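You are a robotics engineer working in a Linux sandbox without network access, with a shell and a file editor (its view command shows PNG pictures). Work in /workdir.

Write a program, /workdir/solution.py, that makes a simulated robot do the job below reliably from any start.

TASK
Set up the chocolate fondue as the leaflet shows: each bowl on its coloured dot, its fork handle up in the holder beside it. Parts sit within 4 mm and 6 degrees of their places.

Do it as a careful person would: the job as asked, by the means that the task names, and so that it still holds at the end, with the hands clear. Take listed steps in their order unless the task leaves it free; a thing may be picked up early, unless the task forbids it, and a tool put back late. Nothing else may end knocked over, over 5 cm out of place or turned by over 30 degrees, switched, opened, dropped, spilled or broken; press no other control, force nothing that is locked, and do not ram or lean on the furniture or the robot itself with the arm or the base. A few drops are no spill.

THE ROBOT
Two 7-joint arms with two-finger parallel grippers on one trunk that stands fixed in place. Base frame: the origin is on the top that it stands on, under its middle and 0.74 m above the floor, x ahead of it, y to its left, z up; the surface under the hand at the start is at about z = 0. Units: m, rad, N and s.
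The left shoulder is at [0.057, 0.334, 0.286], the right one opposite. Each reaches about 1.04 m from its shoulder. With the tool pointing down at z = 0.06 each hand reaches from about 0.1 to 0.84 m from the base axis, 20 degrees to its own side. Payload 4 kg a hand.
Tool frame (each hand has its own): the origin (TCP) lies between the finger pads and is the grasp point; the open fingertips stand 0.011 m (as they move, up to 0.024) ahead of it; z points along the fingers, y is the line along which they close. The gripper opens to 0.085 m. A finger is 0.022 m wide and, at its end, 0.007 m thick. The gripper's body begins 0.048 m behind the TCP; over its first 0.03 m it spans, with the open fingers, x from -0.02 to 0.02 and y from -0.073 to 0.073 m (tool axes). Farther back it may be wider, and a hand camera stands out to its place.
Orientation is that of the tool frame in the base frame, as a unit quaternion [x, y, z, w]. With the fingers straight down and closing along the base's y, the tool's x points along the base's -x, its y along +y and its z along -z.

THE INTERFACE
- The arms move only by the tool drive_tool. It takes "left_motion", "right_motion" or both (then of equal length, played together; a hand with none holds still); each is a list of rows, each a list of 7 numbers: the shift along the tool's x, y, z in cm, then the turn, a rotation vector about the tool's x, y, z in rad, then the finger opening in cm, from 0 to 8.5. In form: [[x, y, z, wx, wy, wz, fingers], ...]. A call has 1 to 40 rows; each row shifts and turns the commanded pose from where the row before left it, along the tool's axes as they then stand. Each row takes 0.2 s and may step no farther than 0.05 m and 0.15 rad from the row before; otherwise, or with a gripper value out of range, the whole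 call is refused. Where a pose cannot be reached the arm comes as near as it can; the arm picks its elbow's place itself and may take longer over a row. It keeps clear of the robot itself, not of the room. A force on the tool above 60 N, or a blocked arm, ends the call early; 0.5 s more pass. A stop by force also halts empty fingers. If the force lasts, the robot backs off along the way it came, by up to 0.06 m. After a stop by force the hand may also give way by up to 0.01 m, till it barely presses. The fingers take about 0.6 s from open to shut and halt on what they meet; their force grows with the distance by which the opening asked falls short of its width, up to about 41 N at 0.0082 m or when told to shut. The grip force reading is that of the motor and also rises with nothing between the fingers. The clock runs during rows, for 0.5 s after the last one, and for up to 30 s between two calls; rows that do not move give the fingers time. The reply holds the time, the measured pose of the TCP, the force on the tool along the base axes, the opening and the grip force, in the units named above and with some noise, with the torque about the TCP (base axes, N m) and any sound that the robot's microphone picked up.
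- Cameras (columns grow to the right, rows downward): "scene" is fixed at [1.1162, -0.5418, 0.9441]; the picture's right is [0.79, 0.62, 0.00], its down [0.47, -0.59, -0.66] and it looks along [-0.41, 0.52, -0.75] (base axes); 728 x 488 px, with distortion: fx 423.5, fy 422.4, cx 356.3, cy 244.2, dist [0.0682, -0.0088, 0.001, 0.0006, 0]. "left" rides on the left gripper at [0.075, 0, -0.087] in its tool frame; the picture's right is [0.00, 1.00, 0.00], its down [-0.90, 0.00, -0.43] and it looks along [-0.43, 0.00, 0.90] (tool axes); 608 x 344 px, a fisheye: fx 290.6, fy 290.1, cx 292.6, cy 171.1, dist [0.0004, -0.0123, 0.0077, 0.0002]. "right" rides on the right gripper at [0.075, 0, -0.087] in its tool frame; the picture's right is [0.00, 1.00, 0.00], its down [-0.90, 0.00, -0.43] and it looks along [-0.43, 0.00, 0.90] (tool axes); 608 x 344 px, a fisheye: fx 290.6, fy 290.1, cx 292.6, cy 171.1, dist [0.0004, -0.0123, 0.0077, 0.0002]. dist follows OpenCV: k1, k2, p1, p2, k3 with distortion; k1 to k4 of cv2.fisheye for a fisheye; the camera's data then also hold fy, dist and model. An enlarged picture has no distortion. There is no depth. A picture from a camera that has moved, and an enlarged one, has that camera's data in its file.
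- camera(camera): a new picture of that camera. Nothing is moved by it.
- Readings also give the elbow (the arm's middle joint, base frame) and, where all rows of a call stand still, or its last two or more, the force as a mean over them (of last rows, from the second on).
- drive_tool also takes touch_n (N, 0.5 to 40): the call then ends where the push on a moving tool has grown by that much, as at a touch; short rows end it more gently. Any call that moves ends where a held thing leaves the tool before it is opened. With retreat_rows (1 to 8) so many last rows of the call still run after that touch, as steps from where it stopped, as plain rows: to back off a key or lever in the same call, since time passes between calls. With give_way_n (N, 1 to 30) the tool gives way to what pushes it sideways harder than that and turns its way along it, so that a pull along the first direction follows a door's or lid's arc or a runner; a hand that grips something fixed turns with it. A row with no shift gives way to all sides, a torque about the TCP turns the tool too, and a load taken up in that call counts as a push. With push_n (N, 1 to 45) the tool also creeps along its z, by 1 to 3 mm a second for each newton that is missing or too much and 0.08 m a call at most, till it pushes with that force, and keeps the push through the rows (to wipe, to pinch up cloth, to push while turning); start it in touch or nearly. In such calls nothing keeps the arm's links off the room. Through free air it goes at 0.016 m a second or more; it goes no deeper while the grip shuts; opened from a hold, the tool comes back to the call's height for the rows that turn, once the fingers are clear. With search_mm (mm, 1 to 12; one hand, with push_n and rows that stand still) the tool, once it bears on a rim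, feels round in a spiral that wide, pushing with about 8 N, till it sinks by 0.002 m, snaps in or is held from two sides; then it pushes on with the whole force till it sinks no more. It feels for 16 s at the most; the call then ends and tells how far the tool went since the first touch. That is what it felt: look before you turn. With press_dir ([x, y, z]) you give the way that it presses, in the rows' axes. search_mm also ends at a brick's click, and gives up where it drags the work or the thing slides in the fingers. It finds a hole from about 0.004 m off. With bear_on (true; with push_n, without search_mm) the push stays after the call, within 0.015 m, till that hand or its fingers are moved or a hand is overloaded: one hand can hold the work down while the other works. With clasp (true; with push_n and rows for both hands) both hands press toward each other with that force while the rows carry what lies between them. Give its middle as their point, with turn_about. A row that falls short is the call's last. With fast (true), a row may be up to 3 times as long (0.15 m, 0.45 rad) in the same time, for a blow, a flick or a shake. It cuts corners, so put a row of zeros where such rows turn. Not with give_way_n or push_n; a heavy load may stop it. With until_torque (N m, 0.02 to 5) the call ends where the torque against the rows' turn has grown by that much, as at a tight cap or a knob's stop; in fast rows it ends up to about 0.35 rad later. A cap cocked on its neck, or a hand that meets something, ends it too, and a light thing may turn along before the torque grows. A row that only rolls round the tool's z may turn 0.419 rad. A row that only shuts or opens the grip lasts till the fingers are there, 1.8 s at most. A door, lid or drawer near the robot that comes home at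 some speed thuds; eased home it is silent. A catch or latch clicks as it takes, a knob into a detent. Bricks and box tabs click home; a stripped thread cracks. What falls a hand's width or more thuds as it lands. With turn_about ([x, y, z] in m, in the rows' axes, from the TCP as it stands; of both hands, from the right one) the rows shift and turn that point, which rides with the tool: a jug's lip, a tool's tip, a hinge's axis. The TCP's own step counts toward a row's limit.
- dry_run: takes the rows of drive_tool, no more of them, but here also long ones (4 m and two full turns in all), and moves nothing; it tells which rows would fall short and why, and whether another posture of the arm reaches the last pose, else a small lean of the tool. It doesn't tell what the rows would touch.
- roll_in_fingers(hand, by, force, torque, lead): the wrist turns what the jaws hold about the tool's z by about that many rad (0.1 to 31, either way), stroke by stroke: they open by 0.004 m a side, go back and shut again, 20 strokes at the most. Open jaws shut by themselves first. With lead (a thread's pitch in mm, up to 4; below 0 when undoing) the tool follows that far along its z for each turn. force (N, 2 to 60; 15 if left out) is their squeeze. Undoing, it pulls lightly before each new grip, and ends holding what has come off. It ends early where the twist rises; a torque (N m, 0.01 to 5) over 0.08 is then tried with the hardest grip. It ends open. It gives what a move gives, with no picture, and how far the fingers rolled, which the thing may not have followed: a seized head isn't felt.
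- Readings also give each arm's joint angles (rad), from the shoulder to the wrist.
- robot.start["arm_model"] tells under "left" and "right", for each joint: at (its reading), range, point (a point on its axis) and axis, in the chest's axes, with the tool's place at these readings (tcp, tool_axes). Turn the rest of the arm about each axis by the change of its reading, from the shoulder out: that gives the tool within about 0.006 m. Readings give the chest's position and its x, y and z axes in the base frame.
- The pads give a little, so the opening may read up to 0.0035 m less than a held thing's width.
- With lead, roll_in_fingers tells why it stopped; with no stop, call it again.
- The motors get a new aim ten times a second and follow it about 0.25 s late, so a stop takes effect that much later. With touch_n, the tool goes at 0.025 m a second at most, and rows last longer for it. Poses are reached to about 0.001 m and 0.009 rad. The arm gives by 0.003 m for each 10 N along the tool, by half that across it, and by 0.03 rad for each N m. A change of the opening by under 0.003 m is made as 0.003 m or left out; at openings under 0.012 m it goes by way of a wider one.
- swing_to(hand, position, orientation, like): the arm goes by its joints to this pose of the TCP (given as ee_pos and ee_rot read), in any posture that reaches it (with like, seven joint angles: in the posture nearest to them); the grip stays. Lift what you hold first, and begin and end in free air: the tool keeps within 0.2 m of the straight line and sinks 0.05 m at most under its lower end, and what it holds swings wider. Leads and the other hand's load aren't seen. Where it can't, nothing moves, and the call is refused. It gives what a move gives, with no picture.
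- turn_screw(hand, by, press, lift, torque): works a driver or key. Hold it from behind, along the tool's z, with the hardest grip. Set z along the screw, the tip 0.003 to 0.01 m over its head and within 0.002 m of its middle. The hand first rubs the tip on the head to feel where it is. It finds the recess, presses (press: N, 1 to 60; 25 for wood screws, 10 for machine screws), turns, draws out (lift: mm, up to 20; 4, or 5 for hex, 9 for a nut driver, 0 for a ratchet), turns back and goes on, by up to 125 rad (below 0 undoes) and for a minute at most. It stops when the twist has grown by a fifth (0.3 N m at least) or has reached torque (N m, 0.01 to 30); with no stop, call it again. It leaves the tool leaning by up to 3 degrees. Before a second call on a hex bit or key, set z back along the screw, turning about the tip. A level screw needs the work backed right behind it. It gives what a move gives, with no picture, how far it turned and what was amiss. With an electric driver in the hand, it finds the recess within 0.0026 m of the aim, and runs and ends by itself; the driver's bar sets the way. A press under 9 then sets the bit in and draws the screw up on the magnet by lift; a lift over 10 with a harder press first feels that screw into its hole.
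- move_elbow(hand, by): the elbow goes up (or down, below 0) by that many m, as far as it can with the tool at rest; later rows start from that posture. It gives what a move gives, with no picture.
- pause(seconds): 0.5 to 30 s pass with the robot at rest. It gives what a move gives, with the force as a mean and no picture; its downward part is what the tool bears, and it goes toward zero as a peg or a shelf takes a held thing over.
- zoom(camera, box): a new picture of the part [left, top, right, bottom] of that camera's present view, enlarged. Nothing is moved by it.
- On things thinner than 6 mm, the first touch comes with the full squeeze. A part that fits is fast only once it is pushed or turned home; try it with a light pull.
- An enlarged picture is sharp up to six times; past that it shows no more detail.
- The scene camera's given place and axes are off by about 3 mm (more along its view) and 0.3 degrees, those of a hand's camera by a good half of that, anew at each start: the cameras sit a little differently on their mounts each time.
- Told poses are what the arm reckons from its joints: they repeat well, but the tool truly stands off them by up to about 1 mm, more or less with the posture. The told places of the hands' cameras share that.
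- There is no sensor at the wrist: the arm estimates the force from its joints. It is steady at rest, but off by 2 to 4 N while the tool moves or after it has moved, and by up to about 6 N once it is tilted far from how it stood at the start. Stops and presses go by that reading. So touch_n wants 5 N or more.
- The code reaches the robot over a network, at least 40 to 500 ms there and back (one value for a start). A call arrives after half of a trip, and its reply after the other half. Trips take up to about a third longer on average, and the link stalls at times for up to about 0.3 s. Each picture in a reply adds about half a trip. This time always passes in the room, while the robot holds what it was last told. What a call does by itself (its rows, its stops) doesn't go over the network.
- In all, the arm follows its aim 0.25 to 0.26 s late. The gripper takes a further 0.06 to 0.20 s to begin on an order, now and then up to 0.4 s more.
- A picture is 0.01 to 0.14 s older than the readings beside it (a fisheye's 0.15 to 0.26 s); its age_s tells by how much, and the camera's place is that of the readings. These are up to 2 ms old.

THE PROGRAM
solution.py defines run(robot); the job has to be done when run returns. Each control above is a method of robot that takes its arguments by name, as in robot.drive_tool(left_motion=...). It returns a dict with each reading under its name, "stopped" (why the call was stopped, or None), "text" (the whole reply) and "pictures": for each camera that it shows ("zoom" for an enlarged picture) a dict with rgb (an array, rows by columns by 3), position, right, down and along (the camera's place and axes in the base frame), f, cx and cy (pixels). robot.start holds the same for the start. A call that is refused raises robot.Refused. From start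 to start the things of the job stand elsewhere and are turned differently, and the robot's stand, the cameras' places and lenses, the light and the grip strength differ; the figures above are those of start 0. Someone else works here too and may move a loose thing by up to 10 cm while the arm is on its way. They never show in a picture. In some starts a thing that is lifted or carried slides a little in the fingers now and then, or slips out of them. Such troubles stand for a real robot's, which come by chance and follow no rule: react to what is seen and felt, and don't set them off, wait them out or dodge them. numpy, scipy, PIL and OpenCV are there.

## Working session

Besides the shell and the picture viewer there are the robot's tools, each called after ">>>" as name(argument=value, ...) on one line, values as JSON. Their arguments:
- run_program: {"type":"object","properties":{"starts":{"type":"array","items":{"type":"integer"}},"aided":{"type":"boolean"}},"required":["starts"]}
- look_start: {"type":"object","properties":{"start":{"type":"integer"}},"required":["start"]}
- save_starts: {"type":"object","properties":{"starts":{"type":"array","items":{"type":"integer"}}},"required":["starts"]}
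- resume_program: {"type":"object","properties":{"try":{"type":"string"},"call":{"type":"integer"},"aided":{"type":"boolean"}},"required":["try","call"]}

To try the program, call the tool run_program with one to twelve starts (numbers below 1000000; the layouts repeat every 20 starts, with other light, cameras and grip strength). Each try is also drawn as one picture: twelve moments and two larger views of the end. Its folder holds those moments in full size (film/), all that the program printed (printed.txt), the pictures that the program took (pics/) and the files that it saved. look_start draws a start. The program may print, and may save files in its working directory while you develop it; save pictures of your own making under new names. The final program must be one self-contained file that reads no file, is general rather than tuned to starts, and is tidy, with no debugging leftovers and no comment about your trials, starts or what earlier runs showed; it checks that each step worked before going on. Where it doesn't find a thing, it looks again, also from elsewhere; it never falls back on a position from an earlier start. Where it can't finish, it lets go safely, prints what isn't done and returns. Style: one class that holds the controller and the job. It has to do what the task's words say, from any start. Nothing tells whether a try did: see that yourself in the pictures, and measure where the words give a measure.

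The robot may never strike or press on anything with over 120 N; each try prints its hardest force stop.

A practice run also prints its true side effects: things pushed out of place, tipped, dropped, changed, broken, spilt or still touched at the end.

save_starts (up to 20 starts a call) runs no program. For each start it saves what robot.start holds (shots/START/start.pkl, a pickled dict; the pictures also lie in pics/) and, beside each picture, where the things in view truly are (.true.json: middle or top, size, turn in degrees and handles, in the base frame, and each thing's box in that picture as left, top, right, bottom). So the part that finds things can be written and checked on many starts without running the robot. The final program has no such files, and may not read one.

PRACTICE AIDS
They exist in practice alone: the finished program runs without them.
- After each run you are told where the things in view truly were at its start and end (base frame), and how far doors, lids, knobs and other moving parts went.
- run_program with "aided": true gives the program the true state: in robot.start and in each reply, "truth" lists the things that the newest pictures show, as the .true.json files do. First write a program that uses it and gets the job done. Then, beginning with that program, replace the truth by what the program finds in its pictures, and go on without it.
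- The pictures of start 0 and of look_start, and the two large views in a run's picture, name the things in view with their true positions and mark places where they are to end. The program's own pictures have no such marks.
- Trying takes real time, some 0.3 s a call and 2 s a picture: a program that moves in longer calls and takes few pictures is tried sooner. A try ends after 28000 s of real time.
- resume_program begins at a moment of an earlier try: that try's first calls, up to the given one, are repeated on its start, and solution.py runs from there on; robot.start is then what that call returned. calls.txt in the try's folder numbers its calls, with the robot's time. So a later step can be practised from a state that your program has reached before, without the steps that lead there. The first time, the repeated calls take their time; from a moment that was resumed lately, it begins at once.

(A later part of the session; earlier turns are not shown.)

```bash
cd /workdir; sed -n 1,470p src/e_job.py
```

```text
# ---------------------------------------------------------------- the controller and the job

HOVER = 0.07        # the hand looks at a part from so far before it grips
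LIFT = 0.055        # and lifts it straight up by so much
ROOM = 0.015        # kept around the hand and its load on the way
SAG = 0.02          # kept under the load besides, since it may slide in the fingers
FULL_OPENING = 0.085
LONGEST_REACH = 0.724
PARKING = np.array([0.42, 0.42, 0.32])


class Fondue:
    """Keeps a model of what stands on the table, plans the arms' ways through it, and does the job."""

    def __init__(self, robot):
        start = robot.start
        chest = axes_pose(start["chest position"], start["chest axes"])
        self.robot = robot
        self.tool, self.angles, self.width, self.force = {}, {}, {}, {}
        self.note(start)
        self.arm = {hand: make_arm(start["arm_model"][hand], chest) for hand in HANDS}
        self.told_mount = {hand: invert(self.tool[hand]) @ told_pose(start["pictures"][hand]) for hand in HANDS}
        self.mount = dict(self.told_mount)
        self.cast = {hand: colour_cast(start["pictures"][hand]["rgb"]) for hand in HANDS}
        self.opening = {hand: FULL_OPENING for hand in HANDS}
        self.held = {hand: None for hand in HANDS}
        self.grasp = {}         # the held part's pose in the tool's axes
        self.pose = {}          # where each thing that isn't held was last seen
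        self.row = along(0, 0.5)
        self.keep_out = [(TABLE, along(2, TALLEST * MM))]
        self.done = set()
        self.missed = set()     # not seen again where it was
        self.tries = dict.fromkeys(SHAPES, 0)
        self.grips_tried = {}   # how often each hand has used each grip on a part
        self.easings = {name: [] for name in FORKS}     # the ways in which each fork has been eased so far
        self.refused = {hand: [] for hand in HANDS}     # postures to which an arm would not swing
        self.random = np.random.default_rng(0)

    # ------------------------------------------------------------ moving

    def note(self, reply):
        for hand in HANDS:
            turn = Rotation.from_quat(reply[hand + "_ee_rot"]).as_rotvec()
            self.tool[hand] = rigid(reply[hand + "_ee_pos"], turn)
            self.angles[hand] = np.array(reply[hand + "_joint angles"])
            self.width[hand] = reply[hand + "_grip_width"]
            self.force[hand] = reply[hand + "_contact_force"]
        return reply["stopped"]

    def act(self, hand, control, /, **arguments):
        """Move a hand by one of the robot's controls. Tells why it stopped early, or None."""
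        stopped, name = self.note(control(**arguments)), self.held[hand]
        if name and (self.width[hand] < PARTS[name]["width"] - 0.0045 or "left the tool" in (stopped or "")):
            self.pose[name], self.held[hand] = self.held_pose(hand), None
            self.missed.add(name)
            raise RuntimeError(f"the {name} slipped out")
        return stopped

    def drive(self, hand, path, **options):
        """Send the tool along poses, one a row."""
        steps = invert(np.concatenate([self.tool[hand][None], path[:-1]])) @ path
        rows = np.c_[100 * steps[:, :3, 3], turn_of(steps), np.full(len(path), 100 * self.opening[hand])].tolist()
        for first in range(0, len(rows), 40):
            stopped = self.act(hand, self.robot.drive_tool, **{hand + "_motion": rows[first:first + 40]}, **options)
            if stopped:
                return stopped
        return None

    def swing_through(self, hand, steps):
        """Send the arm through rows of joint angles."""
        for angles, pose in zip(steps, forward(self.arm[hand], steps)[0]):
            try:
                stopped = self.act(hand, self.robot.swing_to, hand=hand, position=pose[:3, 3].tolist(),
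                                   orientation=Rotation.from_rotvec(turn_of(pose)).as_quat().tolist(), like=angles.tolist())
            except self.robot.Refused:
                self.refused[hand].append(angles)
                raise
            if stopped:
                return stopped
        return None

    def may_swing(self, hand, steps):
        """Whether a swing keeps the wrist from hanging below the fingers, and away from postures that were refused."""
        upward = forward(self.arm[hand], steps)[0][:, 2, 2]
        return upward.max() < 0.14 and all(length(steps - angles).min() > 0.2 for angles in self.refused[hand])

    def straight(self, hand, goal, pace=0.02, **options):
        return self.drive(hand, stretch(self.tool[hand], goal, pace), **options)

    def set_fingers(self, hand, opening):
        if opening != self.opening[hand]:
            self.opening[hand] = opening
            self.drive(hand, self.tool[hand][None])

    def held_pose(self, hand):
        return self.tool[hand] @ self.grasp[self.held[hand]]

    def solids(self, hand, without=None):
        """All known things that a hand may run into, or that may hide something from it."""
        other = OTHER[hand]
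        found = [(POLE, np.eye(4)), (make_solid(boxes=hand_boxes(self.width[other])), self.tool[other])]
        own, corners = (links(self.arm[each], self.angles[each][None])[0][0] for each in (hand, other))
        for a, b in [own[:2], *zip(corners, corners[1:])]:
            found.append((make_solid([(0, 0, 0, 48, -20, length(b - a) / MM + 20)]), pointing(a, b - a)))
        found += [(SHAPES[name], pose) for name, pose in self.pose.items() if name != without]
        if self.held[other] not in (None, without):
            found.append((SHAPES[self.held[other]], self.held_pose(other)))
        return found

    def clearance(self, hand, poses, width=None, without=None):
        """The least gap between the gripper and anything else, for each tool pose."""
        balls = hand_balls(self.width[hand] if width is None else width)
        return (gaps(self.keep_out + self.solids(hand, without), apply(poses, balls[:, :3])) - balls[:, 3]).min(-1)

    def way_gaps(self, hand, poses):
        """The same for the gripper together with its load, also if that should sag."""
        least, name = self.clearance(hand, poses), self.held[hand]
        for sag in (0, SAG) if name else ():
            balls = PARTS[name]["balls"]
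            centres = apply(along(2, -sag) @ poses @ self.grasp[name], balls[:, :3])
            gap = gaps(self.keep_out + self.solids(hand), centres) - balls[:, 3]
            least = np.minimum(least, gap.min(-1) + sag / 2)
        return least

    def link_gaps(self, hand, angles):
        """The same for the arm's links, for rows of joint angles."""
        return gaps(self.keep_out + self.solids(hand), links(self.arm[hand], angles)[1]).min(1) - 0.042

    def wrist_reach(self, hand, poses):
        return poses[..., :3, 3] - 0.31 * poses[..., :3, 2] - self.arm[hand]["points"][1]

    def awkwardness(self, hand, poses):
        """A cost for tool poses that stretch or fold the arm or twist the wrist; endless out of reach."""
        wrist = self.wrist_reach(hand, poses)
        reach = length(wrist)
        outward = (poses[..., :2, 0] * wrist[..., :2]).sum(-1) / length(wrist[..., :2])
        cost = np.interp(reach, [0.25, 0.33, 0.4, 0.69, 0.73], [6, 0.7, 0, 0, 2.4]) + 2 * np.maximum(-0.4 - outward, 0)
        return np.where(reach < LONGEST_REACH, cost, np.inf)

    def nearer_hand(self, point):
        """The hand whose shoulder is nearer to a point, unless it is too near."""
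        reach = {hand: length((point - self.arm[hand]["points"][1])[:2]) for hand in HANDS}
        return min(HANDS, key=lambda hand: reach[hand] + (reach[hand] < 0.27))

    def effort(self, hand, poses):
        """A cost for the way to tool poses, higher where the direct way would strain the arm."""
        flat = poses.reshape(-1, 4, 4)
        angles = np.tile(self.angles[hand], (len(flat), 1))
        for _ in range(12):
            angles = approach(self.arm[hand], angles, flat)[0]
        distance, angle = apart(self.tool[hand], poses)
        return 2 * distance + 0.25 * angle + np.clip(8 * (strain(angles) - 0.9), 0, 1.2).reshape(distance.shape)

    def raised(self, hand, pose, height):
        """A tool pose lifted to a height, and moved toward or from the shoulder as far as the arm needs."""
        pose = along(2, max(height - pose[2, 3], 0)) @ pose
        wrist = self.wrist_reach(hand, pose)
        least, most = np.sqrt(np.maximum(np.array([0.3, 0.705]) ** 2 - wrist[2] ** 2, 0.01)) / length(wrist[:2])
        return rigid([*wrist[:2] * (np.clip(1, least, most) - 1), 0]) @ pose

    def ways(self, hand, goal):
        """Ways to a tool pose, the plainest first: straight, by ever greater heights, then with a change of posture."""
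        start, arm = self.tool[hand], self.arm[hand]
        pace = 0.03 if self.held[hand] else 0.045
        heights = max(start[2, 3], goal[2, 3]) + np.array([0, 0.03, 0.06, 0.1, 0.15, 0.21, 0.28])
        corners = [(start, goal)] + [(self.raised(hand, start, z), self.raised(hand, goal, z)) for z in heights[heights < 0.5]]
        ramps = [(stretch(start, first, pace), stretch(last, goal, pace)) for first, last in corners]
        for (first, last), (up, down) in zip(corners, ramps):
            for long_way in (False, True):
                yield [np.concatenate([up, stretch(first, last, pace, long_way), down])]
        ends = postures(arm, goal)
        for (up, down), end in itertools.product(ramps, ends):
            before, after = follow(arm, self.angles[hand], up), follow(arm, end, down[::-1])
            if before is not None and after is not None:
                steps = swing(arm, before[-1], after[-1])
                if self.may_swing(hand, steps):
                    yield [up, steps, down]

    def route(self, hand, goal, room=ROOM, most_strain=1.0):
        """A free way to a tool pose that the arm can follow, or None.

        Further poses may come with the goal, which the arm must be able to go on to from there.
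        Near its ends, a way needs no more room than there is at those ends.
        """
        arm, sequel = self.arm[hand], goal.reshape(-1, 4, 4)
        for way in self.ways(hand, sequel[0]):
            trail = trace(arm, self.angles[hand], way)
            if trail is None or strain(trail[-1]) > most_strain:
                continue
            gap = self.link_gaps(hand, trail)
            if gap.min() < min(room, gap[0] - 0.002) or not self.can_go_on(hand, trail[-1], sequel, room):
                continue
            path = refined(forward(arm, trail)[0])
            gap = self.way_gaps(hand, path)
            gone = np.r_[0, np.cumsum(np.dot([1, 0.1], apart(path[:-1], path[1:])))]
            ends = np.minimum(gap[0] + 6 * room * gone, gap[-1] + 6 * room * (gone[-1] - gone))
            if (gap > np.minimum(room, ends) - 0.002).all():
                return way
        return None

    def can_go_on(self, hand, angles, poses, room):
        """Whether an arm can go on from a posture through some tool poses, with room around its links."""
        trail = follow(self.arm[hand], angles, refined(poses))
        return trail is not None and self.link_gaps(hand, trail).min() > room

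    def take_way(self, hand, goals):
        """Go to the first of some tool poses to which there is a way. Tells which one it was, or None."""
        for room, most_strain in ((ROOM, 1.0), (ROOM, np.inf), (ROOM / 3, np.inf)):
            for index, goal in enumerate(goals):
                way = self.route(hand, goal, room, most_strain)
                if way:
                    self.go(hand, way)
                    return index
            self.raise_elbow(hand)
        return None

    def seek_way(self, hand, goals):
        """The same, if need be after the other hand has made room, after a step aside, or by way of the parking place."""
        index, other = self.take_way(hand, goals), OTHER[hand]
        remedies = [lambda: self.withdraw(other), lambda: self.step_aside(hand, goals), lambda: self.withdraw(hand)]
        for remedy in remedies[1:] if self.held[other] else remedies:
            if index is None and len(goals):
                remedy()
                index = self.take_way(hand, goals)
        return index

    def travel(self, hand, goals):
        index = self.seek_way(hand, goals)
        if index is None:
            raise RuntimeError(f"the {hand} arm finds no free way")
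        return index

    def withdraw(self, hand):
        """Take a hand to its parking place, if there is a way."""
        if not self.is_parked(hand) and self.take_way(hand, self.parking(hand)) is None:
            self.step_aside(hand, self.parking(hand))
            self.take_way(hand, self.parking(hand))

    def step_aside(self, hand, goals):
        """Make a short move to where an arm has more room; if possible, one after which there is a way to a goal."""
        start, steps = self.tool[hand], []
        for shift in self.random.normal(size=(90, 3)) * self.random.uniform(0.03, 0.1, (90, 1)):
            path = stretch(start, rigid(shift) @ start, 0.012)
            trail = follow(self.arm[hand], self.angles[hand], path)
            if trail is not None:
                gap = np.minimum(self.way_gaps(hand, path), self.link_gaps(hand, trail))
                if gap.min() > min(gap[0], ROOM) - 0.002:
                    steps.append((self.awkwardness(hand, path[-1]) - 30 * gap[-1], path, trail[-1]))
        steps = sorted(steps, key=lambda step: step[0])[:12]
        helpful = (path for _, path, angles in steps if self.has_way_from(hand, path[-1], angles, goals[:3]))
        if steps:
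            self.drive(hand, next(helpful, steps[0][1]), touch_n=12)

    def has_way_from(self, hand, pose, angles, goals):
        """Whether an arm would find a way to one of some goals if it stood otherwise."""
        now = self.tool[hand], self.angles[hand]
        self.tool[hand], self.angles[hand] = pose, angles
        found = any(self.route(hand, goal, ROOM, np.inf) for goal in goals)
        self.tool[hand], self.angles[hand] = now
        return found

    def go(self, hand, way):
        for stage in way:
            stopped = self.swing_through(hand, stage) if is_swing(stage) else self.drive(hand, stage)
            if stopped or not is_swing(stage) and apart(self.tool[hand], stage[-1])[0] > 0.01:
                raise RuntimeError(f"the {hand} arm was held up on its way ({stopped})")

    def raise_elbow(self, hand):
        """Bring an elbow that has drifted outward back up."""
        if abs(self.angles[hand][2]) > 0.5:
            try:
                self.note(self.robot.move_elbow(hand=hand, by=0.3))
            except self.robot.Refused:
                pass

    def parking(self, hand):
        """Tool poses out of the way, the nearest first."""
        spots = rigid(PARKING * [1, SIDE[hand], 1]) @ about(2, full_turn(12)) @ DOWN
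        return spots[np.argsort(self.awkwardness(hand, spots) + self.effort(hand, spots))[:6]]

    def is_parked(self, hand):
        return length(self.tool[hand][:3, 3] - PARKING * [1, SIDE[hand], 1]) < 0.03

    def park(self, hand):
        if not self.is_parked(hand):
            self.travel(hand, self.parking(hand))
            self.raise_elbow(hand)

    # ------------------------------------------------------------ looking

    def picture(self, hand, point=None, radius=None):
        """A hand camera's picture: all of it, or enlarged to so many metres around a point."""
        lens = self.robot.start["pictures"][hand]
        if radius is None:
            picture = self.robot.camera(camera=hand)["pictures"][hand]
        else:
            ahead = apply(invert(self.tool[hand] @ self.mount[hand]), point[None])[0]
            size = np.array(lens["rgb"].shape[1::-1])
            half = np.clip(lens["f"] * np.arctan2(radius, length(ahead)), 52, size[1] / 2)
            centre = np.clip(pixels(lens, ahead), half, size - half)
            box = np.r_[centre - half, centre + half].astype(int).tolist()
            picture = self.robot.zoom(camera=hand, box=box)["pictures"]["zoom"]
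        self.tool[hand] = told_pose(picture) @ invert(self.told_mount[hand])
        view = dict(picture, hand=hand, pose=self.tool[hand] @ self.mount[hand], cast=self.cast[hand], maps={},
                    blur=0.7 if radius is None else 1.0)
        view["free"] = hand_mask(view, self.width[hand], self.mount[hand])
        return view

    def sight_lines(self, hand, eyes, points, name, screens=()):
        """Which of the points of a thing can be seen from each eye, with all else in the way."""
        solids = [*screens, *self.solids(hand, name)]
        if self.held[hand] not in (None, name):
            solids.append((SHAPES[self.held[hand]], self.held_pose(hand)))
        rays = eyes[..., None, :] - points
        reach = length(rays)[..., None]
        steps = np.minimum(np.r_[2:30:2.5, 30:260:7] * MM, 0.9 * reach) / reach
        return gaps(solids, points[:, None] + steps[..., None] * rays[..., None, :], 0.002).min(-1) > 0

    def measure(self, name, views, guess, spread, pivot=None, piece=None):
        """Fit a thing, or a piece of it, near a guess, leaving out what other things hide of it."""
        shape, trimmed = piece or SHAPES[name], []
        for view in views:
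            points = apply(guess, outline(shape, view, (invert(view["pose"]) @ guess)[None])[0][0])
            trimmed.append(dict(view, in_sight=self.sight_lines(view["hand"], view["pose"][:3, 3], points, name)))
        return fit(shape, trimmed, guess, spread, pivot)

    def go_and_look(self, hand, points, distance, unlike=(), name=None, sideways=False):
        """Bring a camera to where it sees the points, from another side than in the earlier views."""
        point = points.mean(0)
        leans = (-0.6, -0.3, 1.0, 1.25) if sideways else (-0.3, 0, 0.2, 0.45)
        tools = (about(2, full_turn(18))[:, None] @ DOWN @ about(1, np.array(leans))).reshape(-1, 4, 4)
        sights = (tools @ self.mount[hand] @ about(0, 0.17))[:, :3, 2]
        eyes = point - distance * sights
        tools[:, :3, 3] = eyes - apply(tools, self.mount[hand][None, :3, 3])[:, 0]
        cost = self.awkwardness(hand, tools) + self.effort(hand, tools)
        cost[np.minimum(self.clearance(hand, tools), self.clearance(hand, tools, FULL_OPENING)) < ROOM] = np.inf
        cost += 8 * (1 - self.sight_lines(hand, eyes, points, name, self.keep_out[1:]).mean(-1))
        for view in unlike:
            earlier = point - view["pose"][:3, 3]
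            if sideways:
                cost += 8 * np.maximum(abs(np.cos(np.arctan2(*sights.T[:2]) - np.arctan2(*earlier[:2]))) - 0.5, 0)
            else:
                cost += 12 * np.maximum(0.5 - length(sights - earlier / length(earlier)), 0)
        self.travel(hand, tools[cheapest(cost, 10)])
        self.set_fingers(hand, FULL_OPENING)

    def move_board(self, pose):
        """Note where the board is; the parts on it go along."""
        back = invert(self.pose.get("board", pose))
        self.pose["board"] = pose
        for name in PARTS.keys() & self.pose.keys():
            if (abs((back @ self.pose[name])[:2, 3]) < BOARD["high"][:2]).all():
                self.pose[name] = pose @ back @ self.pose[name]

    def refit_fallen(self, name, views, pose):
        """Further fits of a part that may be propped up on something; a leg may also lie the other way round."""
        shape, finds = SHAPES[name], []
        tilt = 0.15 if shape["high"][2] > 0.08 else 0.3
        for guess in (pose, pose @ LEG_REVERSED) if shape is LEG and pose[2, 2] < 0.8 else (pose,):
            for size in (1, 0.5):
                finds.append(self.measure(name, views, guess, size * leeway(shape, guess, 0.007, 0.007, tilt, tilt)))
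                guess = finds[-1]["pose"]
        return [dict(find, score=find["score"] - 0.03) for find in finds]

    def merit(self, name, views, find, astray):
        """How far a find is to be trusted: not at all for a like part seen again, or a fallen one seen from one side.

        The pot's colour says little, so its outline has to fit all the better.
        """
        shape, pose = SHAPES[name], find["pose"]
        middle, upward = middle_of(shape, pose), pose[2, 2]
        alike = [(shape, self.pose[other]) for other in self.pose.keys() - self.missed - {name} if SHAPES[other] is shape]
        faint = not is_seen(find) or shape is POT and find["edge"] < 0.7
        if faint or gaps(alike, middle) < (0.025 if upward > 0.7 else 0.003):
            return 0
        if not astray:
            return find["score"]
        sunk = gaps([(TABLE, np.eye(4)), (BOARD, self.pose["board"])], middle) < 0.0015
        if sunk or find["sides"] < 2 and upward < 0.995:
            return 0
        pin = np.mean([paint_score(LEG_PIN, view, pose[None]) for view in views]) if shape is LEG else 0
        return find["score"] + 0.15 * find["shown"] + pin

    def spot(self, name, views, point, astray=True):
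        """Search the pictures for a thing around a point, and note its pose. Tells how well it fits; 0 if it isn't there.

        A part that is astray may be on the table, a tray or the board, or in its place.
        """
        shape, finds, astray = SHAPES[name], [], astray and name in PARTS
        heights = (0.003, 0.018) if astray else (0.017,) if name in FORKS else (0.005,) if name in PARTS else (0.0,)
        rests = [] if name in FORKS else [(np.eye(4), 1 if shape["round"] else 72)]
        if not rests or astray and name not in ("ring", "pot"):
            rests.append((along(2, shape["high"][0]) @ about(1, np.pi / 2), 36))
        if astray and shape is LEG:
            rests.append((LEG_PROPPED, 36))
        if astray and self.done.issuperset(PARTS[name]["needs"]):
            finds.append(self.locate_standing(name, views, self.place_of(name)[0]))
        for view in views:
            for (rest, turns), height in itertools.product(rests, heights):
                for pose in scan(shape, view, along(2, height) @ rest, full_turn(turns), point):
                    finds.append(self.measure(name, views, pose, leeway(shape, pose, 0.004, 0.005, 0.03, 0.04)))
                    if astray and finds[-1]["paint"] > 0.35 and finds[-1]["sides"] > 1:
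                        finds += self.refit_fallen(name, views, finds[-1]["pose"])
            merits = [self.merit(name, views, find, astray) for find in finds]
            best = finds[np.argmax(merits)] if any(merits) else None
            if best and (best["score"] > 1 or not astray or view is views[-1]):
                if name == "board":
                    self.move_board(best["pose"])
                self.pose[name] = best["pose"]
                self.missed.discard(name)
                return best["score"]
        return 0

    def survey(self, hand, point, distance=0.3):
        """Two pictures of the table around a point, from different sides."""
        views = []
        for _ in range(2):
            self.go_and_look(hand, np.array([point]), distance, views)
            views.append(self.picture(hand))
        return views

    def find(self, name):
        """Look for a thing where it was last, and then over all of the table until it shows clearly.

        After several vain tries with a part, it has to show more clearly, as something else may have been taken for it.
        """
        last, doubtful = middle_of(SHAPES[name], self.pose.get(name, self.row)), {}
        spots = apply(self.row, np.array([[x, y, 0] for x in (-0.03, 0.12) for y in (-0.42, -0.21, 0, 0.21, 0.42)]))
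        for x, y, _ in [last, *spots[np.argsort(length(spots - last))]]:
            point = np.array([x, y, 0.02])
            hand = self.nearer_hand(point)
            hand = OTHER[hand] if self.held[hand] else hand
            if not self.held[OTHER[hand]]:
                self.park(OTHER[hand])
            score = self.spot(name, self.survey(hand, point, 0.41 if name == "board" else 0.3), point)
            if score > (0.83 if self.tries[name] < 4 else 1.05):
                return
            if score:
                doubtful[score] = self.pose[name]
        if not doubtful:
            raise RuntimeError(f"the {name} is nowhere to be seen")
        self.pose[name] = doubtful[max(doubtful)]

    def calibrate(self, hand):
        """Find a camera's seat on its mount and its colour cast, from pictures of the board with the hand turned three ways."""
        board, views, finds = self.pose["board"], [], []
        outward = board[:3, 3] - self.arm[hand]["points"][1]
        turns = np.array([-1.7, 0, 1.7]) * (-1 if self.angles[hand][6] > 0 else 1)
        for turn, height in zip(turns + np.arctan2(outward[1], outward[0]) + np.pi, (0.13, 0.24, 0.13)):
            self.travel(hand, [self.raised(hand, rigid(board[:3, 3]) @ about(2, turn) @ DOWN, height)])
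            views.append(self.picture(hand, board[:3, 3], 0.2))
            finds.append(self.measure("board", views[-1:], board, [0.005, 0.005, 0.004, 0.005, 0.005, 0.02]))
        if not all(map(is_seen, finds)):
            raise RuntimeError("the board is not where it was")
        board, fix = fit_mount(views, [find["pose"] for find in finds])
        self.mount[hand] = self.mount[hand] @ fix
        self.cast[hand] = np.median([self.cast[hand], *(colour_cast(view["rgb"]) for view in views)], 0)
        self.move_board(board)

    def locate(self, name, views, guess, spread, wide, pivot=None):
        """Fit a thing within a spread of a guess; or within a wide one, if it fits clearly better there."""
        near = self.measure(name, views, guess, spread, pivot)
        far = self.measure(name, views, guess, wide, pivot) if near["edge"] < 0.75 else near
        if far["score"] > near["score"] + 0.06:
            return self.measure(name, views, far["pose"], spread, pivot)
        return near

    def measure_board(self, views):
```

```bash
cd /workdir; sed -n 470,940p src/e_job.py
```

```text
    def measure_board(self, views):
        """Bring the board's pose up to date, as far as it shows, or look for it. Tells whether it has stayed put."""
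        before, spread = self.pose["board"], np.array([0.002, 0.002, 0.001, 0.002, 0.002, 0.008])
        find = self.measure("board", views, before, spread)
        if find["shown"] > 0.1 and find["edge"] < 1.3 * min(find["shown"], 0.3):
            self.find("board")
        elif find["shown"] > 0.2:
            self.move_board(find["pose"])
        return apart(before, self.pose["board"])[0] < 0.004

    def line_up(self, name, views):
        """Correct the camera's pose in pictures of a fork by where each of them shows the holder."""
        board, holder = self.pose["board"], holder_shape(PARTS[name]["place"][:2, 3] / MM)
        for view in views:
            find = self.measure("board", [view], board, [0.001, 0.001, 0, 0.012, 0.012, 0], view["pose"], holder)
            if find["edge"] > 0.5:
                view["pose"] = board @ invert(find["pose"]) @ view["pose"]

    def still_there(self, name, view):
        """Whether a picture shows a thing where it is thought to be, or None if it can't tell.

        A lying leg is judged by its outline alone, since the ground may be as dark as it is.
        """
        shape, pose = SHAPES[name], self.pose[name]
        find = self.measure(name, [view], pose, leeway(shape, pose, 0.002, 0.001, 0.006, 0.025))
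        if is_seen(dict(find, paint=1) if shape is LEG and pose[2, 2] < 0.7 else find):
            self.pose[name] = find["pose"]
            return True
        return None if find["shown"] < 0.6 else False

    # ------------------------------------------------------------ picking

    def place_of(self, name):
        """The poses in which a part is in its place."""
        return self.pose["board"] @ PARTS[name]["place"] @ PARTS[name]["turns"]

    def crowding(self, hand, name, moves):
        """A cost for each series of tool poses that has the fingers around a part, both open and shut."""
        cost = self.awkwardness(hand, moves).max(-1)
        in_reach = np.isfinite(cost)
        gap, shut = (self.clearance(hand, moves[in_reach], PARTS[name][key], name).min(-1) for key in ("opening", "width"))
        free = (gap > -1.5 * MM) & (shut > -2.5 * MM)
        cost[in_reach] += np.where(free, 3 * np.exp(-gap / 0.003) + np.exp(-gap / 0.015), np.inf)
        return cost

    def placing_moves(self, name, places):
        """The tool poses that belong to putting a part in at some tool poses, from the one above it on."""
        moves = [along(2, up) @ places for up in (PARTS[name]["depth"] + SAG + 0.008, 0.02, 0)]
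        if name in FORKS:
            leaning, behind, _ = fork_moves(places, self.place_of(name)[0, :3, 3])
            return np.stack([*moves, leaning, drawn_back(leaning), behind], -3)
        return np.stack([*moves, drawn_back(places)], -3)

    def placing_costs(self, hand, name, styles):
        """The moves that put a part in its place and their costs, by the part's turn and the grip's style."""
        moves = self.placing_moves(name, self.place_of(name)[:, None] @ PARTS[name]["grips"])
        cost = np.full(moves.shape[:2], np.inf)
        cost[:, styles] = self.crowding(hand, name, moves[:, styles])
        return moves, cost

    def picking_costs(self, hand, name, pose):
        """The same for taking a part from a pose."""
        part = PARTS[name]
        picks = pose @ part["turns"][:, None] @ part["grips"]
        moves = np.stack([picks @ along(2, -HOVER), picks @ along(2, -0.02), picks, along(2, LIFT) @ picks], -3)
        askew = abs(picks[..., 2, 1])
        cost = np.where((askew < 0.55) & (picks[..., 2, 2] < -0.55), part["costs"] + 15 * askew, np.inf)
        usable = np.isfinite(cost)
        cost[usable] += self.crowding(hand, name, moves[usable])
        usable = np.isfinite(cost)
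        cost[usable] += np.where(self.clearance(hand, moves[usable, 0], FULL_OPENING) > 0.004, 0, np.inf)
        return moves, cost

    def plan_pick(self, hand, name, room, most):
        """A grip on a part and the way to it, or None.

        The part can be put in its place from that grip at no more than the given cost, if one is given.
        """
        moves, cost = self.picking_costs(hand, name, self.pose[name])
        usable = np.isfinite(cost)
        if not usable.any():
            return None
        cost[usable] += self.effort(hand, moves[usable, 0])
        cost += 2 * self.grips_tried.get((hand, name), 0)
        if most:
            places, place_cost = self.placing_costs(hand, name, np.isfinite(cost).any(0))
            place_cost[place_cost > most] = np.inf
            cost += place_cost.min(0)
        for turn, style in zip(*np.unravel_index(cheapest(cost, 12), cost.shape)):
            if not most or any(self.can_go_on(hand, angles, end, room)
                               for end in places[cheapest(place_cost[:, style], 8), style]
                               for angles in postures(self.arm[hand], end[0])):
                way = self.route(hand, moves[turn, style], room, 1.0 if room == ROOM else np.inf)
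                if way:
                    return turn, style, way
        return None

    def look_around(self, hand, names, point):
        """Look near a point for parts that seem to be gone, and for their tray. Tells which haven't moved after all."""
        before = {name: middle_of(SHAPES[name], pose) for name, pose in self.pose.items()}
        trays = [tray for tray, *_ in KITS.values() if tray in before and length(before[tray] - point) < 0.17]
        self.missed.update(names)
        views = self.survey(hand, point * [1, 1, 0] + [0, 0, 0.02])
        found = [name for name in trays + names if self.spot(name, views, point)]
        return {name for name in found if length(middle_of(SHAPES[name], self.pose[name]) - before[name]) < 0.004}

    def reach_for(self, name):
        """Bring a hand over a part and see that it is there. Gives the hand and the grip."""
        confirmed = set()
        for _ in range(4):
            if name in self.missed or name not in self.pose:
                self.find(name)
            first = self.nearer_hand(middle_of(SHAPES[name], self.pose[name]))
            hands = sorted((first, OTHER[first]), key=lambda hand: np.sum(self.grips_tried.get((hand, name), 0)) // 2)
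            demands = (ROOM, 3.5), (ROOM, np.inf), (ROOM / 3, np.inf), (ROOM / 3, None)
            for (room, most), hand in itertools.product(demands, hands):
                self.park(OTHER[hand])
                self.raise_elbow(hand)
                plan = self.plan_pick(hand, name, room, most)
                if plan:
                    break
            else:
                self.missed.add(name)
                raise RuntimeError(f"there is no room to grip the {name}")
            turn, style, way = plan
            self.go(hand, way)
            self.set_fingers(hand, FULL_OPENING)
            middle = middle_of(SHAPES[name], self.pose[name])
            view = self.picture(hand, middle, 0.12)
            near = [other for other in PARTS if other in self.pose and other not in self.done | self.missed
                    and length(middle_of(SHAPES[other], self.pose[other]) - middle) < 0.12]
            seen = {other: self.still_there(other, view) for other in near} | dict.fromkeys(confirmed, True)
            gone = [other for other in near if seen[other] is False or other == name and not seen[other]]
            if not gone:
                self.grips_tried.setdefault((hand, name), np.zeros(len(PARTS[name]["grips"])))[style] += 1
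                return hand, PARTS[name]["turns"][turn] @ PARTS[name]["grips"][style]
            confirmed = self.look_around(hand, gone, middle)
        self.missed.add(name)
        raise RuntimeError(f"the {name} doesn't stay where it was seen")

    def take(self, name):
        """Close a hand on a part. Tells which hand."""
        part = PARTS[name]
        hand, held_at = self.reach_for(name)
        goal = self.pose[name] @ held_at
        self.set_fingers(hand, part["opening"])
        blocked = self.straight(hand, goal @ along(2, -0.03)) or any(
            self.straight(hand, goal @ along(2, -back), 0.004, touch_n=9) for back in (0.012, 0))
        if not blocked or apart(self.tool[hand], goal)[0] < 0.002:
            self.set_fingers(hand, part["squeeze"])
        if abs(self.width[hand] - part["width"]) > 0.004:
            self.missed.add(name)
            raise RuntimeError(f"the fingers didn't close on the {name}")
        self.grasp[name] = invert(goal) @ self.pose.pop(name)
        self.held[hand] = name
        return hand

    def rise(self, hand, height):
        self.straight(hand, along(2, height) @ self.tool[hand], 0.012)

    # ------------------------------------------------------------ placing

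    def watch(self, hand, name, points, views):
        """Add a close picture of some points of a part, from a new side."""
        tall = name in FORKS or name == self.held[OTHER[hand]]
        self.go_and_look(hand, points, 0.27 if tall else 0.2, views, name, tall)
        views.append(self.picture(hand, points.mean(0), 0.12 if tall else 0.1))

    def measure_held(self, hand, name, mouth, from_outside):
        """See how the part sits in the fingers, and the board below it. Tells whether both were there.

        The hand's own camera doesn't see a fork's foot, and can't tell a leg's slide from its lean.
        """
        shape, pose, views = SHAPES[name], self.held_pose(hand), []
        foot = apply(invert(self.mount[hand]), self.grasp[name][None, :3, 3])[0]
        from_outside = from_outside or foot[1] > 0.25 * foot[2]
        if from_outside:
            height = min(shape["high"][2], 0.1) / MM
            points = np.vstack([apply(pose, rod(0, height, 5) * MM), [mouth] * 2, mouth - [0, 0, 0.01]])
            for _ in range(2):
                self.watch(OTHER[hand], name, points, views)
            spread = np.array([0.003, 0.002, 0.002, 0.03, 0.04, 0.015])
        else:
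            views.append(self.picture(hand, pose[:3, 3], 0.07 + shape["high"][0]))
            droop = 0.04 if name in ("ring", "pot") else 0.012
            spread = np.array([0.002, 0.0007, 0.002, droop, 0.03, droop])
        stayed = self.measure_board(views)
        if name in FORKS:
            self.line_up(name, views)
        wide = np.maximum(2 * spread, [0.01, 0, 0.012, 0, 0.15, 0])
        find = self.locate(name, views, pose, spread, wide, self.tool[hand] @ along(2, 0.015))
        seen = find["edge"] > 0.52 and (from_outside or shape is not LEG or apart(pose, find["pose"])[0] < 0.003)
        if seen:
            self.grasp[name] = invert(self.tool[hand]) @ find["pose"]
        return stayed and seen

    def carry(self, hand, name):
        """Bring the part over its place. Tells by which of its turns it goes in."""
        moves = self.placing_moves(name, self.place_of(name) @ invert(self.grasp[name]))
        order = cheapest(self.crowding(hand, name, moves) + self.effort(hand, moves[:, 0]), 8)
        return order[self.travel(hand, moves[order])]

    def lower(self, hand, goal, heights, force):
        """Go down to some heights over a tool pose, one after the other, until something is touched."""
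        return any(self.straight(hand, along(2, height) @ goal, 0.003, touch_n=force) for height in heights)

    def put(self, hand, name):
        """Bring the held part into its place."""
        depth, unseen, failures, turn = PARTS[name]["depth"], 0, 0, self.carry(hand, name)
        for _ in range(9):
            expected = self.place_of(name)[turn] @ invert(self.grasp[name])
            mouth = self.place_of(name)[turn][:3, 3] + [0, 0, depth]
            if not self.measure_held(hand, name, mouth, (unseen + failures // 2) % 2):
                unseen += 1
                turn = self.carry(hand, name)
                continue
            goal = self.place_of(name)[turn] @ invert(self.grasp[name])
            distance, angle = apart(expected, goal)
            if distance > 0.008 or angle > 0.1:
                turn = self.carry(hand, name)
                continue
            last = 0.008 if name in FORKS else -0.009
            self.lower(hand, goal, [depth + 0.014, depth + 0.008, depth + 0.004, last], min(8 + 2 * failures, 12))
            if self.tool[hand][2, 3] < goal[2, 3] + (0.016 if name in FORKS else min(0.45 * depth, 0.004)):
                return goal
            failures += 1
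            self.rise(hand, goal[2, 3] + depth + SAG - self.tool[hand][2, 3])
        raise RuntimeError(f"the {name} doesn't go into its place")

    def stand_fork(self, hand, name, goal):
        """Let a fork go so that it leans toward the hand; a level hand then eases it upright with shut fingertips."""
        leaning, behind, upright = fork_moves(goal, (goal @ self.grasp[name])[:3, 3])
        self.straight(hand, along(2, 0.004) @ leaning, 0.003)
        self.lower(hand, leaning, [-0.008], 8)
        self.let_go(hand)
        if goal[2, 2] < -0.4:
            return
        self.straight(hand, behind, 0.01)
        self.set_fingers(hand, 0)
        self.straight(hand, upright, 0.003)
        self.pose[name] = self.place_of(name)[0]
        self.straight(hand, drawn_back(upright), 0.01)

    def right_fork(self, name):
        """Ease a fork that leans in its holder upright with the inside of a finger. Tells which hand.

        A fork that has fallen back is eased farther the next time, and one that has gone too far less far.
        """
        pose, place, ways = self.pose[name], self.place_of(name)[0, :3, 3], self.easings[name]
        handle, play = pose[:3, 3] + pose[:3, 2] * [0.16, 0.16, 0], 9 * MM
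        way = heading(place - handle)
        ways.append(way)
        shift = (0.7 + 19 * length(pose[:2, 2]) + 0.5 * sum(a @ b for a, b in zip(ways, ways[1:]))) * MM
        bearing = np.arctan2(way[1], way[0]) + np.pi / 2
        grips = np.array([grip(160, 12, tilt, 0, bearing, flip) for tilt in np.arange(-4, 5) * 0.3 for flip in (0, np.pi)])
        around, eased, free = rigid([handle, place + (shift + play) * way, place + shift * way])[:, None] @ grips
        moves = np.stack([around @ along(2, -0.045), around, eased, free], 1)
        first = self.nearer_hand(place)
        for hand in (first, OTHER[first]):
            self.park(OTHER[hand])
            order = cheapest(self.crowding(hand, name, moves) + self.effort(hand, moves[:, 0]), 8)
            if len(order):
                break
        choice = order[self.travel(hand, moves[order])]
        self.set_fingers(hand, FULL_OPENING)
        if not self.measure_board([self.picture(hand, place + [0, 0, 0.03], 0.13)]):
            raise RuntimeError("the board is not where it was")
        _, around, eased, free = rigid(self.place_of(name)[0, :3, 3] - place) @ moves[choice]
        self.set_fingers(hand, 0.012 + 2 * play)
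        if self.straight(hand, around, 0.005, touch_n=7):
            raise RuntimeError(f"the fingers don't go around the {name}")
        self.straight(hand, eased, 0.003)
        self.straight(hand, free, 0.003)
        self.pose[name] = self.place_of(name)[0]
        self.straight(hand, self.tool[hand] @ along(2, -0.045), 0.01)
        return hand

    def let_go(self, hand):
        """Open the fingers as far as what is between them needs, and draw them back."""
        name, opening = self.held[hand], min(max(self.opening[hand], self.width[hand] + 0.006), FULL_OPENING)
        if name:
            self.pose[name], self.held[hand] = self.held_pose(hand), None
            opening = PARTS[name]["opening"] + 0.012 * (self.tool[hand][2, 2] > -0.5)
        self.set_fingers(hand, opening)
        self.straight(hand, drawn_back(self.tool[hand]), 0.012)

    def misfit(self, name):
        """How far the middle of a part is from its place, and by how much it leans."""
        off = invert(self.place_of(name)) @ self.pose[name]
        off = off[np.argmin(length(turn_of(off)))]
        middle = np.array([0, 0, SHAPES[name]["high"][2] / 2])
        shift = apply(off, middle[None])[0] - middle
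        return length(shift * [1, 1, 0.4 if name in FORKS else 1]), np.arccos(min(off[2, 2], 1))

    def is_placed(self, name):
        distance, lean = self.misfit(name)
        if name in FORKS:
            ease = np.clip((len(self.easings[name]) - 2) / 8, 0, 1)
            return lean < 0.025 + 0.025 * ease and distance < 0.0032 + 0.0008 * ease
        return lean < 0.07 and distance < 0.0035

    def locate_standing(self, name, views, pose):
        """Fit a part that is thought to stand in its place; a fork may lean any way in its holder."""
        shape = SHAPES[name]
        if name in FORKS:
            poses = self.place_of(name)[0] @ fork_leans()
            pose = poses[np.argmax(sum(rate(shape, views, poses, 0.002)[:2]))]
        spread, wide = leeway(shape, pose, 0.002, 0.002, 0.03, 0.03), leeway(shape, pose, 0.007, 0.004, 0.12, 0.3)
        return self.locate(name, views, pose, spread, wide, pose @ along(2, PARTS[name]["depth"]))

    def check(self, hand, name):
        """Look from two or three sides whether a part stands in its place."""
        views = []
        for count in (1, 2, 3):
            self.watch(hand, name, apply(self.pose[name], SHAPES[name]["edges"][::8, :3]), views)
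            if count == 1:
                continue
            self.measure_board(views)
            if name in FORKS:
                self.line_up(name, views)
            find = self.locate_standing(name, views, self.pose[name])
            if is_seen(find):
                self.pose[name] = find["pose"]
                if self.is_placed(name):
                    return
        if not is_seen(find):
            self.missed.add(name)
        raise RuntimeError(f"the {name} doesn't stand in its place")

    # ------------------------------------------------------------ the job

    def stopovers(self, hand):
        """Tool poses that set the held part on a free spot of the table or a tray: upright, or else on its side."""
        name = self.held[hand]
        grasp, balls = self.grasp[name], PARTS[name]["balls"]
        upright = wrap(np.pi - np.arctan2(grasp[0, 2], grasp[2, 2]))
        most = 0 if name in FORKS else 0.55 if SHAPES[name] is LEG else 0.95
        lean = upright if abs(upright) < most else upright - np.sign(upright) * np.pi / 2
        tool = DOWN @ about(1, lean)
        centres, fingers = apply(tool @ grasp, balls[:, :3]), hand_balls(PARTS[name]["width"])
        height = max(*(balls[:, 3] - centres[:, 2]), *(fingers[:, 3] - apply(tool, fingers[:, :3])[:, 2]))
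        tool = rigid([*-centres[:, :2].mean(0), height]) @ tool
        spots = np.array([[x, y, 0.005] for x in np.linspace(-0.22, 0.14, 7) for y in np.linspace(-0.39, 0.39, 14)])
        tools = (self.row @ rigid(spots)[:, None] @ about(2, full_turn(8)) @ tool).reshape(-1, 4, 4)
        centres = apply(along(2, 0.023) @ tools @ grasp, balls[:, :3])
        gap = (gaps(self.keep_out[1:] + self.solids(hand), centres) - balls[:, 3]).min(-1)
        free = (gap > 0.02) & (apply(invert(self.row), centres)[..., 0].max(-1) < 0.17)
        tools, gap = tools[free], gap[free]
        cost = self.crowding(hand, name, np.stack([along(2, LIFT) @ tools, tools], 1)) + self.effort(hand, tools) - 20 * gap
        return tools[cheapest(cost, 30)]

    def set_down(self, hand):
        """Put the held part on the table, to be taken anew with a better grip; with no way there, straight down."""
        name = self.held[hand]
        self.withdraw(OTHER[hand])
        goals, every = self.stopovers(hand), np.ones(len(PARTS[name]["grips"]), bool)
        placing = self.placing_costs(hand, name, every)[1].min(0)
        cost = [(self.picking_costs(hand, name, goal @ self.grasp[name])[1] + placing).min() for goal in goals]
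        goals = goals[cheapest(np.minimum(cost, 30) + 0.05 * np.arange(len(goals)), 8)]
        self.seek_way(hand, np.stack([along(2, LIFT) @ goals, goals], 1))
        self.lower(hand, self.tool[hand], [-self.tool[hand][2, 3]], 8)
        self.let_go(hand)
        self.missed.add(name)

    def recover(self):
        """Put down what is held, and draw the hands out of the work."""
        for hand in HANDS:
            if self.held[hand]:
                self.set_down(hand)
            elif self.clearance(hand, self.tool[hand][None])[0] < 0.004:
                self.let_go(hand)

    def attempt(self, what, step, times):
        """Try a step until it works. Tells whether it did."""
        for _ in range(times):
            try:
                self.recover()
                step()
                return True
            except (RuntimeError, self.robot.Refused) as trouble:
                print(f"{what}: {trouble}")
        return False

    def map_room(self):
        """Find the board and the leaflet behind it, and with them the room that the arms may use."""
        self.find("board")
        if "leaflet" in self.pose:
            return
        board = self.pose["board"]
        away = board[:3, 0] * np.sign(board[:3, 0] @ board[:3, 3])
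        self.row = rigid([*board[:2, 3], 0], [0, 0, np.arctan2(away[1], away[0])])
        backdrop, foot = self.row @ along(0, -0.1) @ LEAFLET_REST, self.row @ along(0, -0.16)
        self.keep_out = [(TABLE, np.eye(4)), (TABLE_ENDS, self.row), (BACKDROP, backdrop)]
        first = self.nearer_hand(board[:3, 3])
        for hand in (first, OTHER[first]):
            self.park(OTHER[hand])
            views = self.survey(hand, (backdrop @ rigid([0.07, 0, 0.005]))[:3, 3])
            find = self.measure("leaflet", views, foot @ LEAFLET_REST, [0.025, 0.08, 0.002, 0.003, 0.005, 0.12], foot)
            if is_seen(find) and find["edge"] > 0.7:
                self.pose["leaflet"] = find["pose"]
                self.keep_out.pop()
                return

    def get_ready(self):
        self.map_room()
        for hand in HANDS:
            self.park(OTHER[hand])
            self.raise_elbow(hand)
            self.calibrate(hand)
            point = apply(self.row, np.array([[0.07, 0.33 * SIDE[hand], 0.02]]))[0]
            views = self.survey(hand, point)
            for name in KITS[hand]:
                self.spot(name, views, point, astray=False)

    def install(self, name):
        """Bring a part to its place, unless it seems to be there already, and check it."""
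        self.tries[name] += 1
        if name in self.missed or name not in self.pose:
            self.find(name)
        if self.is_placed(name):
            hand = self.nearer_hand(self.pose[name][:3, 3])
            self.park(OTHER[hand])
        elif name in FORKS and apart(self.place_of(name)[0], self.pose[name])[0] < 0.008:
            hand = self.right_fork(name)
        else:
            hand = self.take(name)
            self.rise(hand, LIFT)
            goal = self.put(hand, name)
            if name in FORKS:
                self.stand_fork(hand, name, goal)
                hand = OTHER[hand]
            else:
                self.let_go(hand)
        self.check(hand, name)
        self.done.add(name)

    def install_all(self):
        """Install the parts in their order. The forks begin on the right, as the hand reaches in from the left."""
        forks = sorted(FORKS, key=lambda name: self.place_of(name)[0, :3, 3] @ self.row[:3, :3] @ [-0.1, 1, 0])
        for name in [name for name in PARTS if name not in FORKS] + forks:
            if name not in self.done and self.done.issuperset(PARTS[name]["needs"]):
                self.attempt(name, lambda: self.install(name), 10 if name in FORKS else 7)

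    def review(self):
        """Look over the board once more, and count as undone what may have left its place since."""
        self.park("left")
        views = self.survey("right", self.pose["board"][:3, 3] + [0, 0, 0.06], 0.38)
        self.measure_board(views)
        for name in self.done.intersection(list(PARTS)[5:]):
            find = self.locate_standing(name, views, self.pose[name])
            distance = length(middle_of(SHAPES[name], find["pose"]) - middle_of(SHAPES[name], self.pose[name]))
            if find["shown"] > 0.5 and (not is_seen(find) or distance > 0.003):
                self.done.remove(name)

    def work(self):
        if self.attempt("getting ready", self.get_ready, 3):
            self.install_all()
            for _ in range(2):
                if self.attempt("looking it over", self.review, 2) and self.done == set(PARTS):
                    break
                self.install_all()
        for hand in HANDS:
            self.attempt(f"clearing the {hand} hand", lambda: self.park(hand), 3)
        undone = [name for name in PARTS if name not in self.done]
        print("Not done: " + ", ".join(undone) if undone else "The fondue is set up.")


def run(robot):
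    Fondue(robot).work()
```

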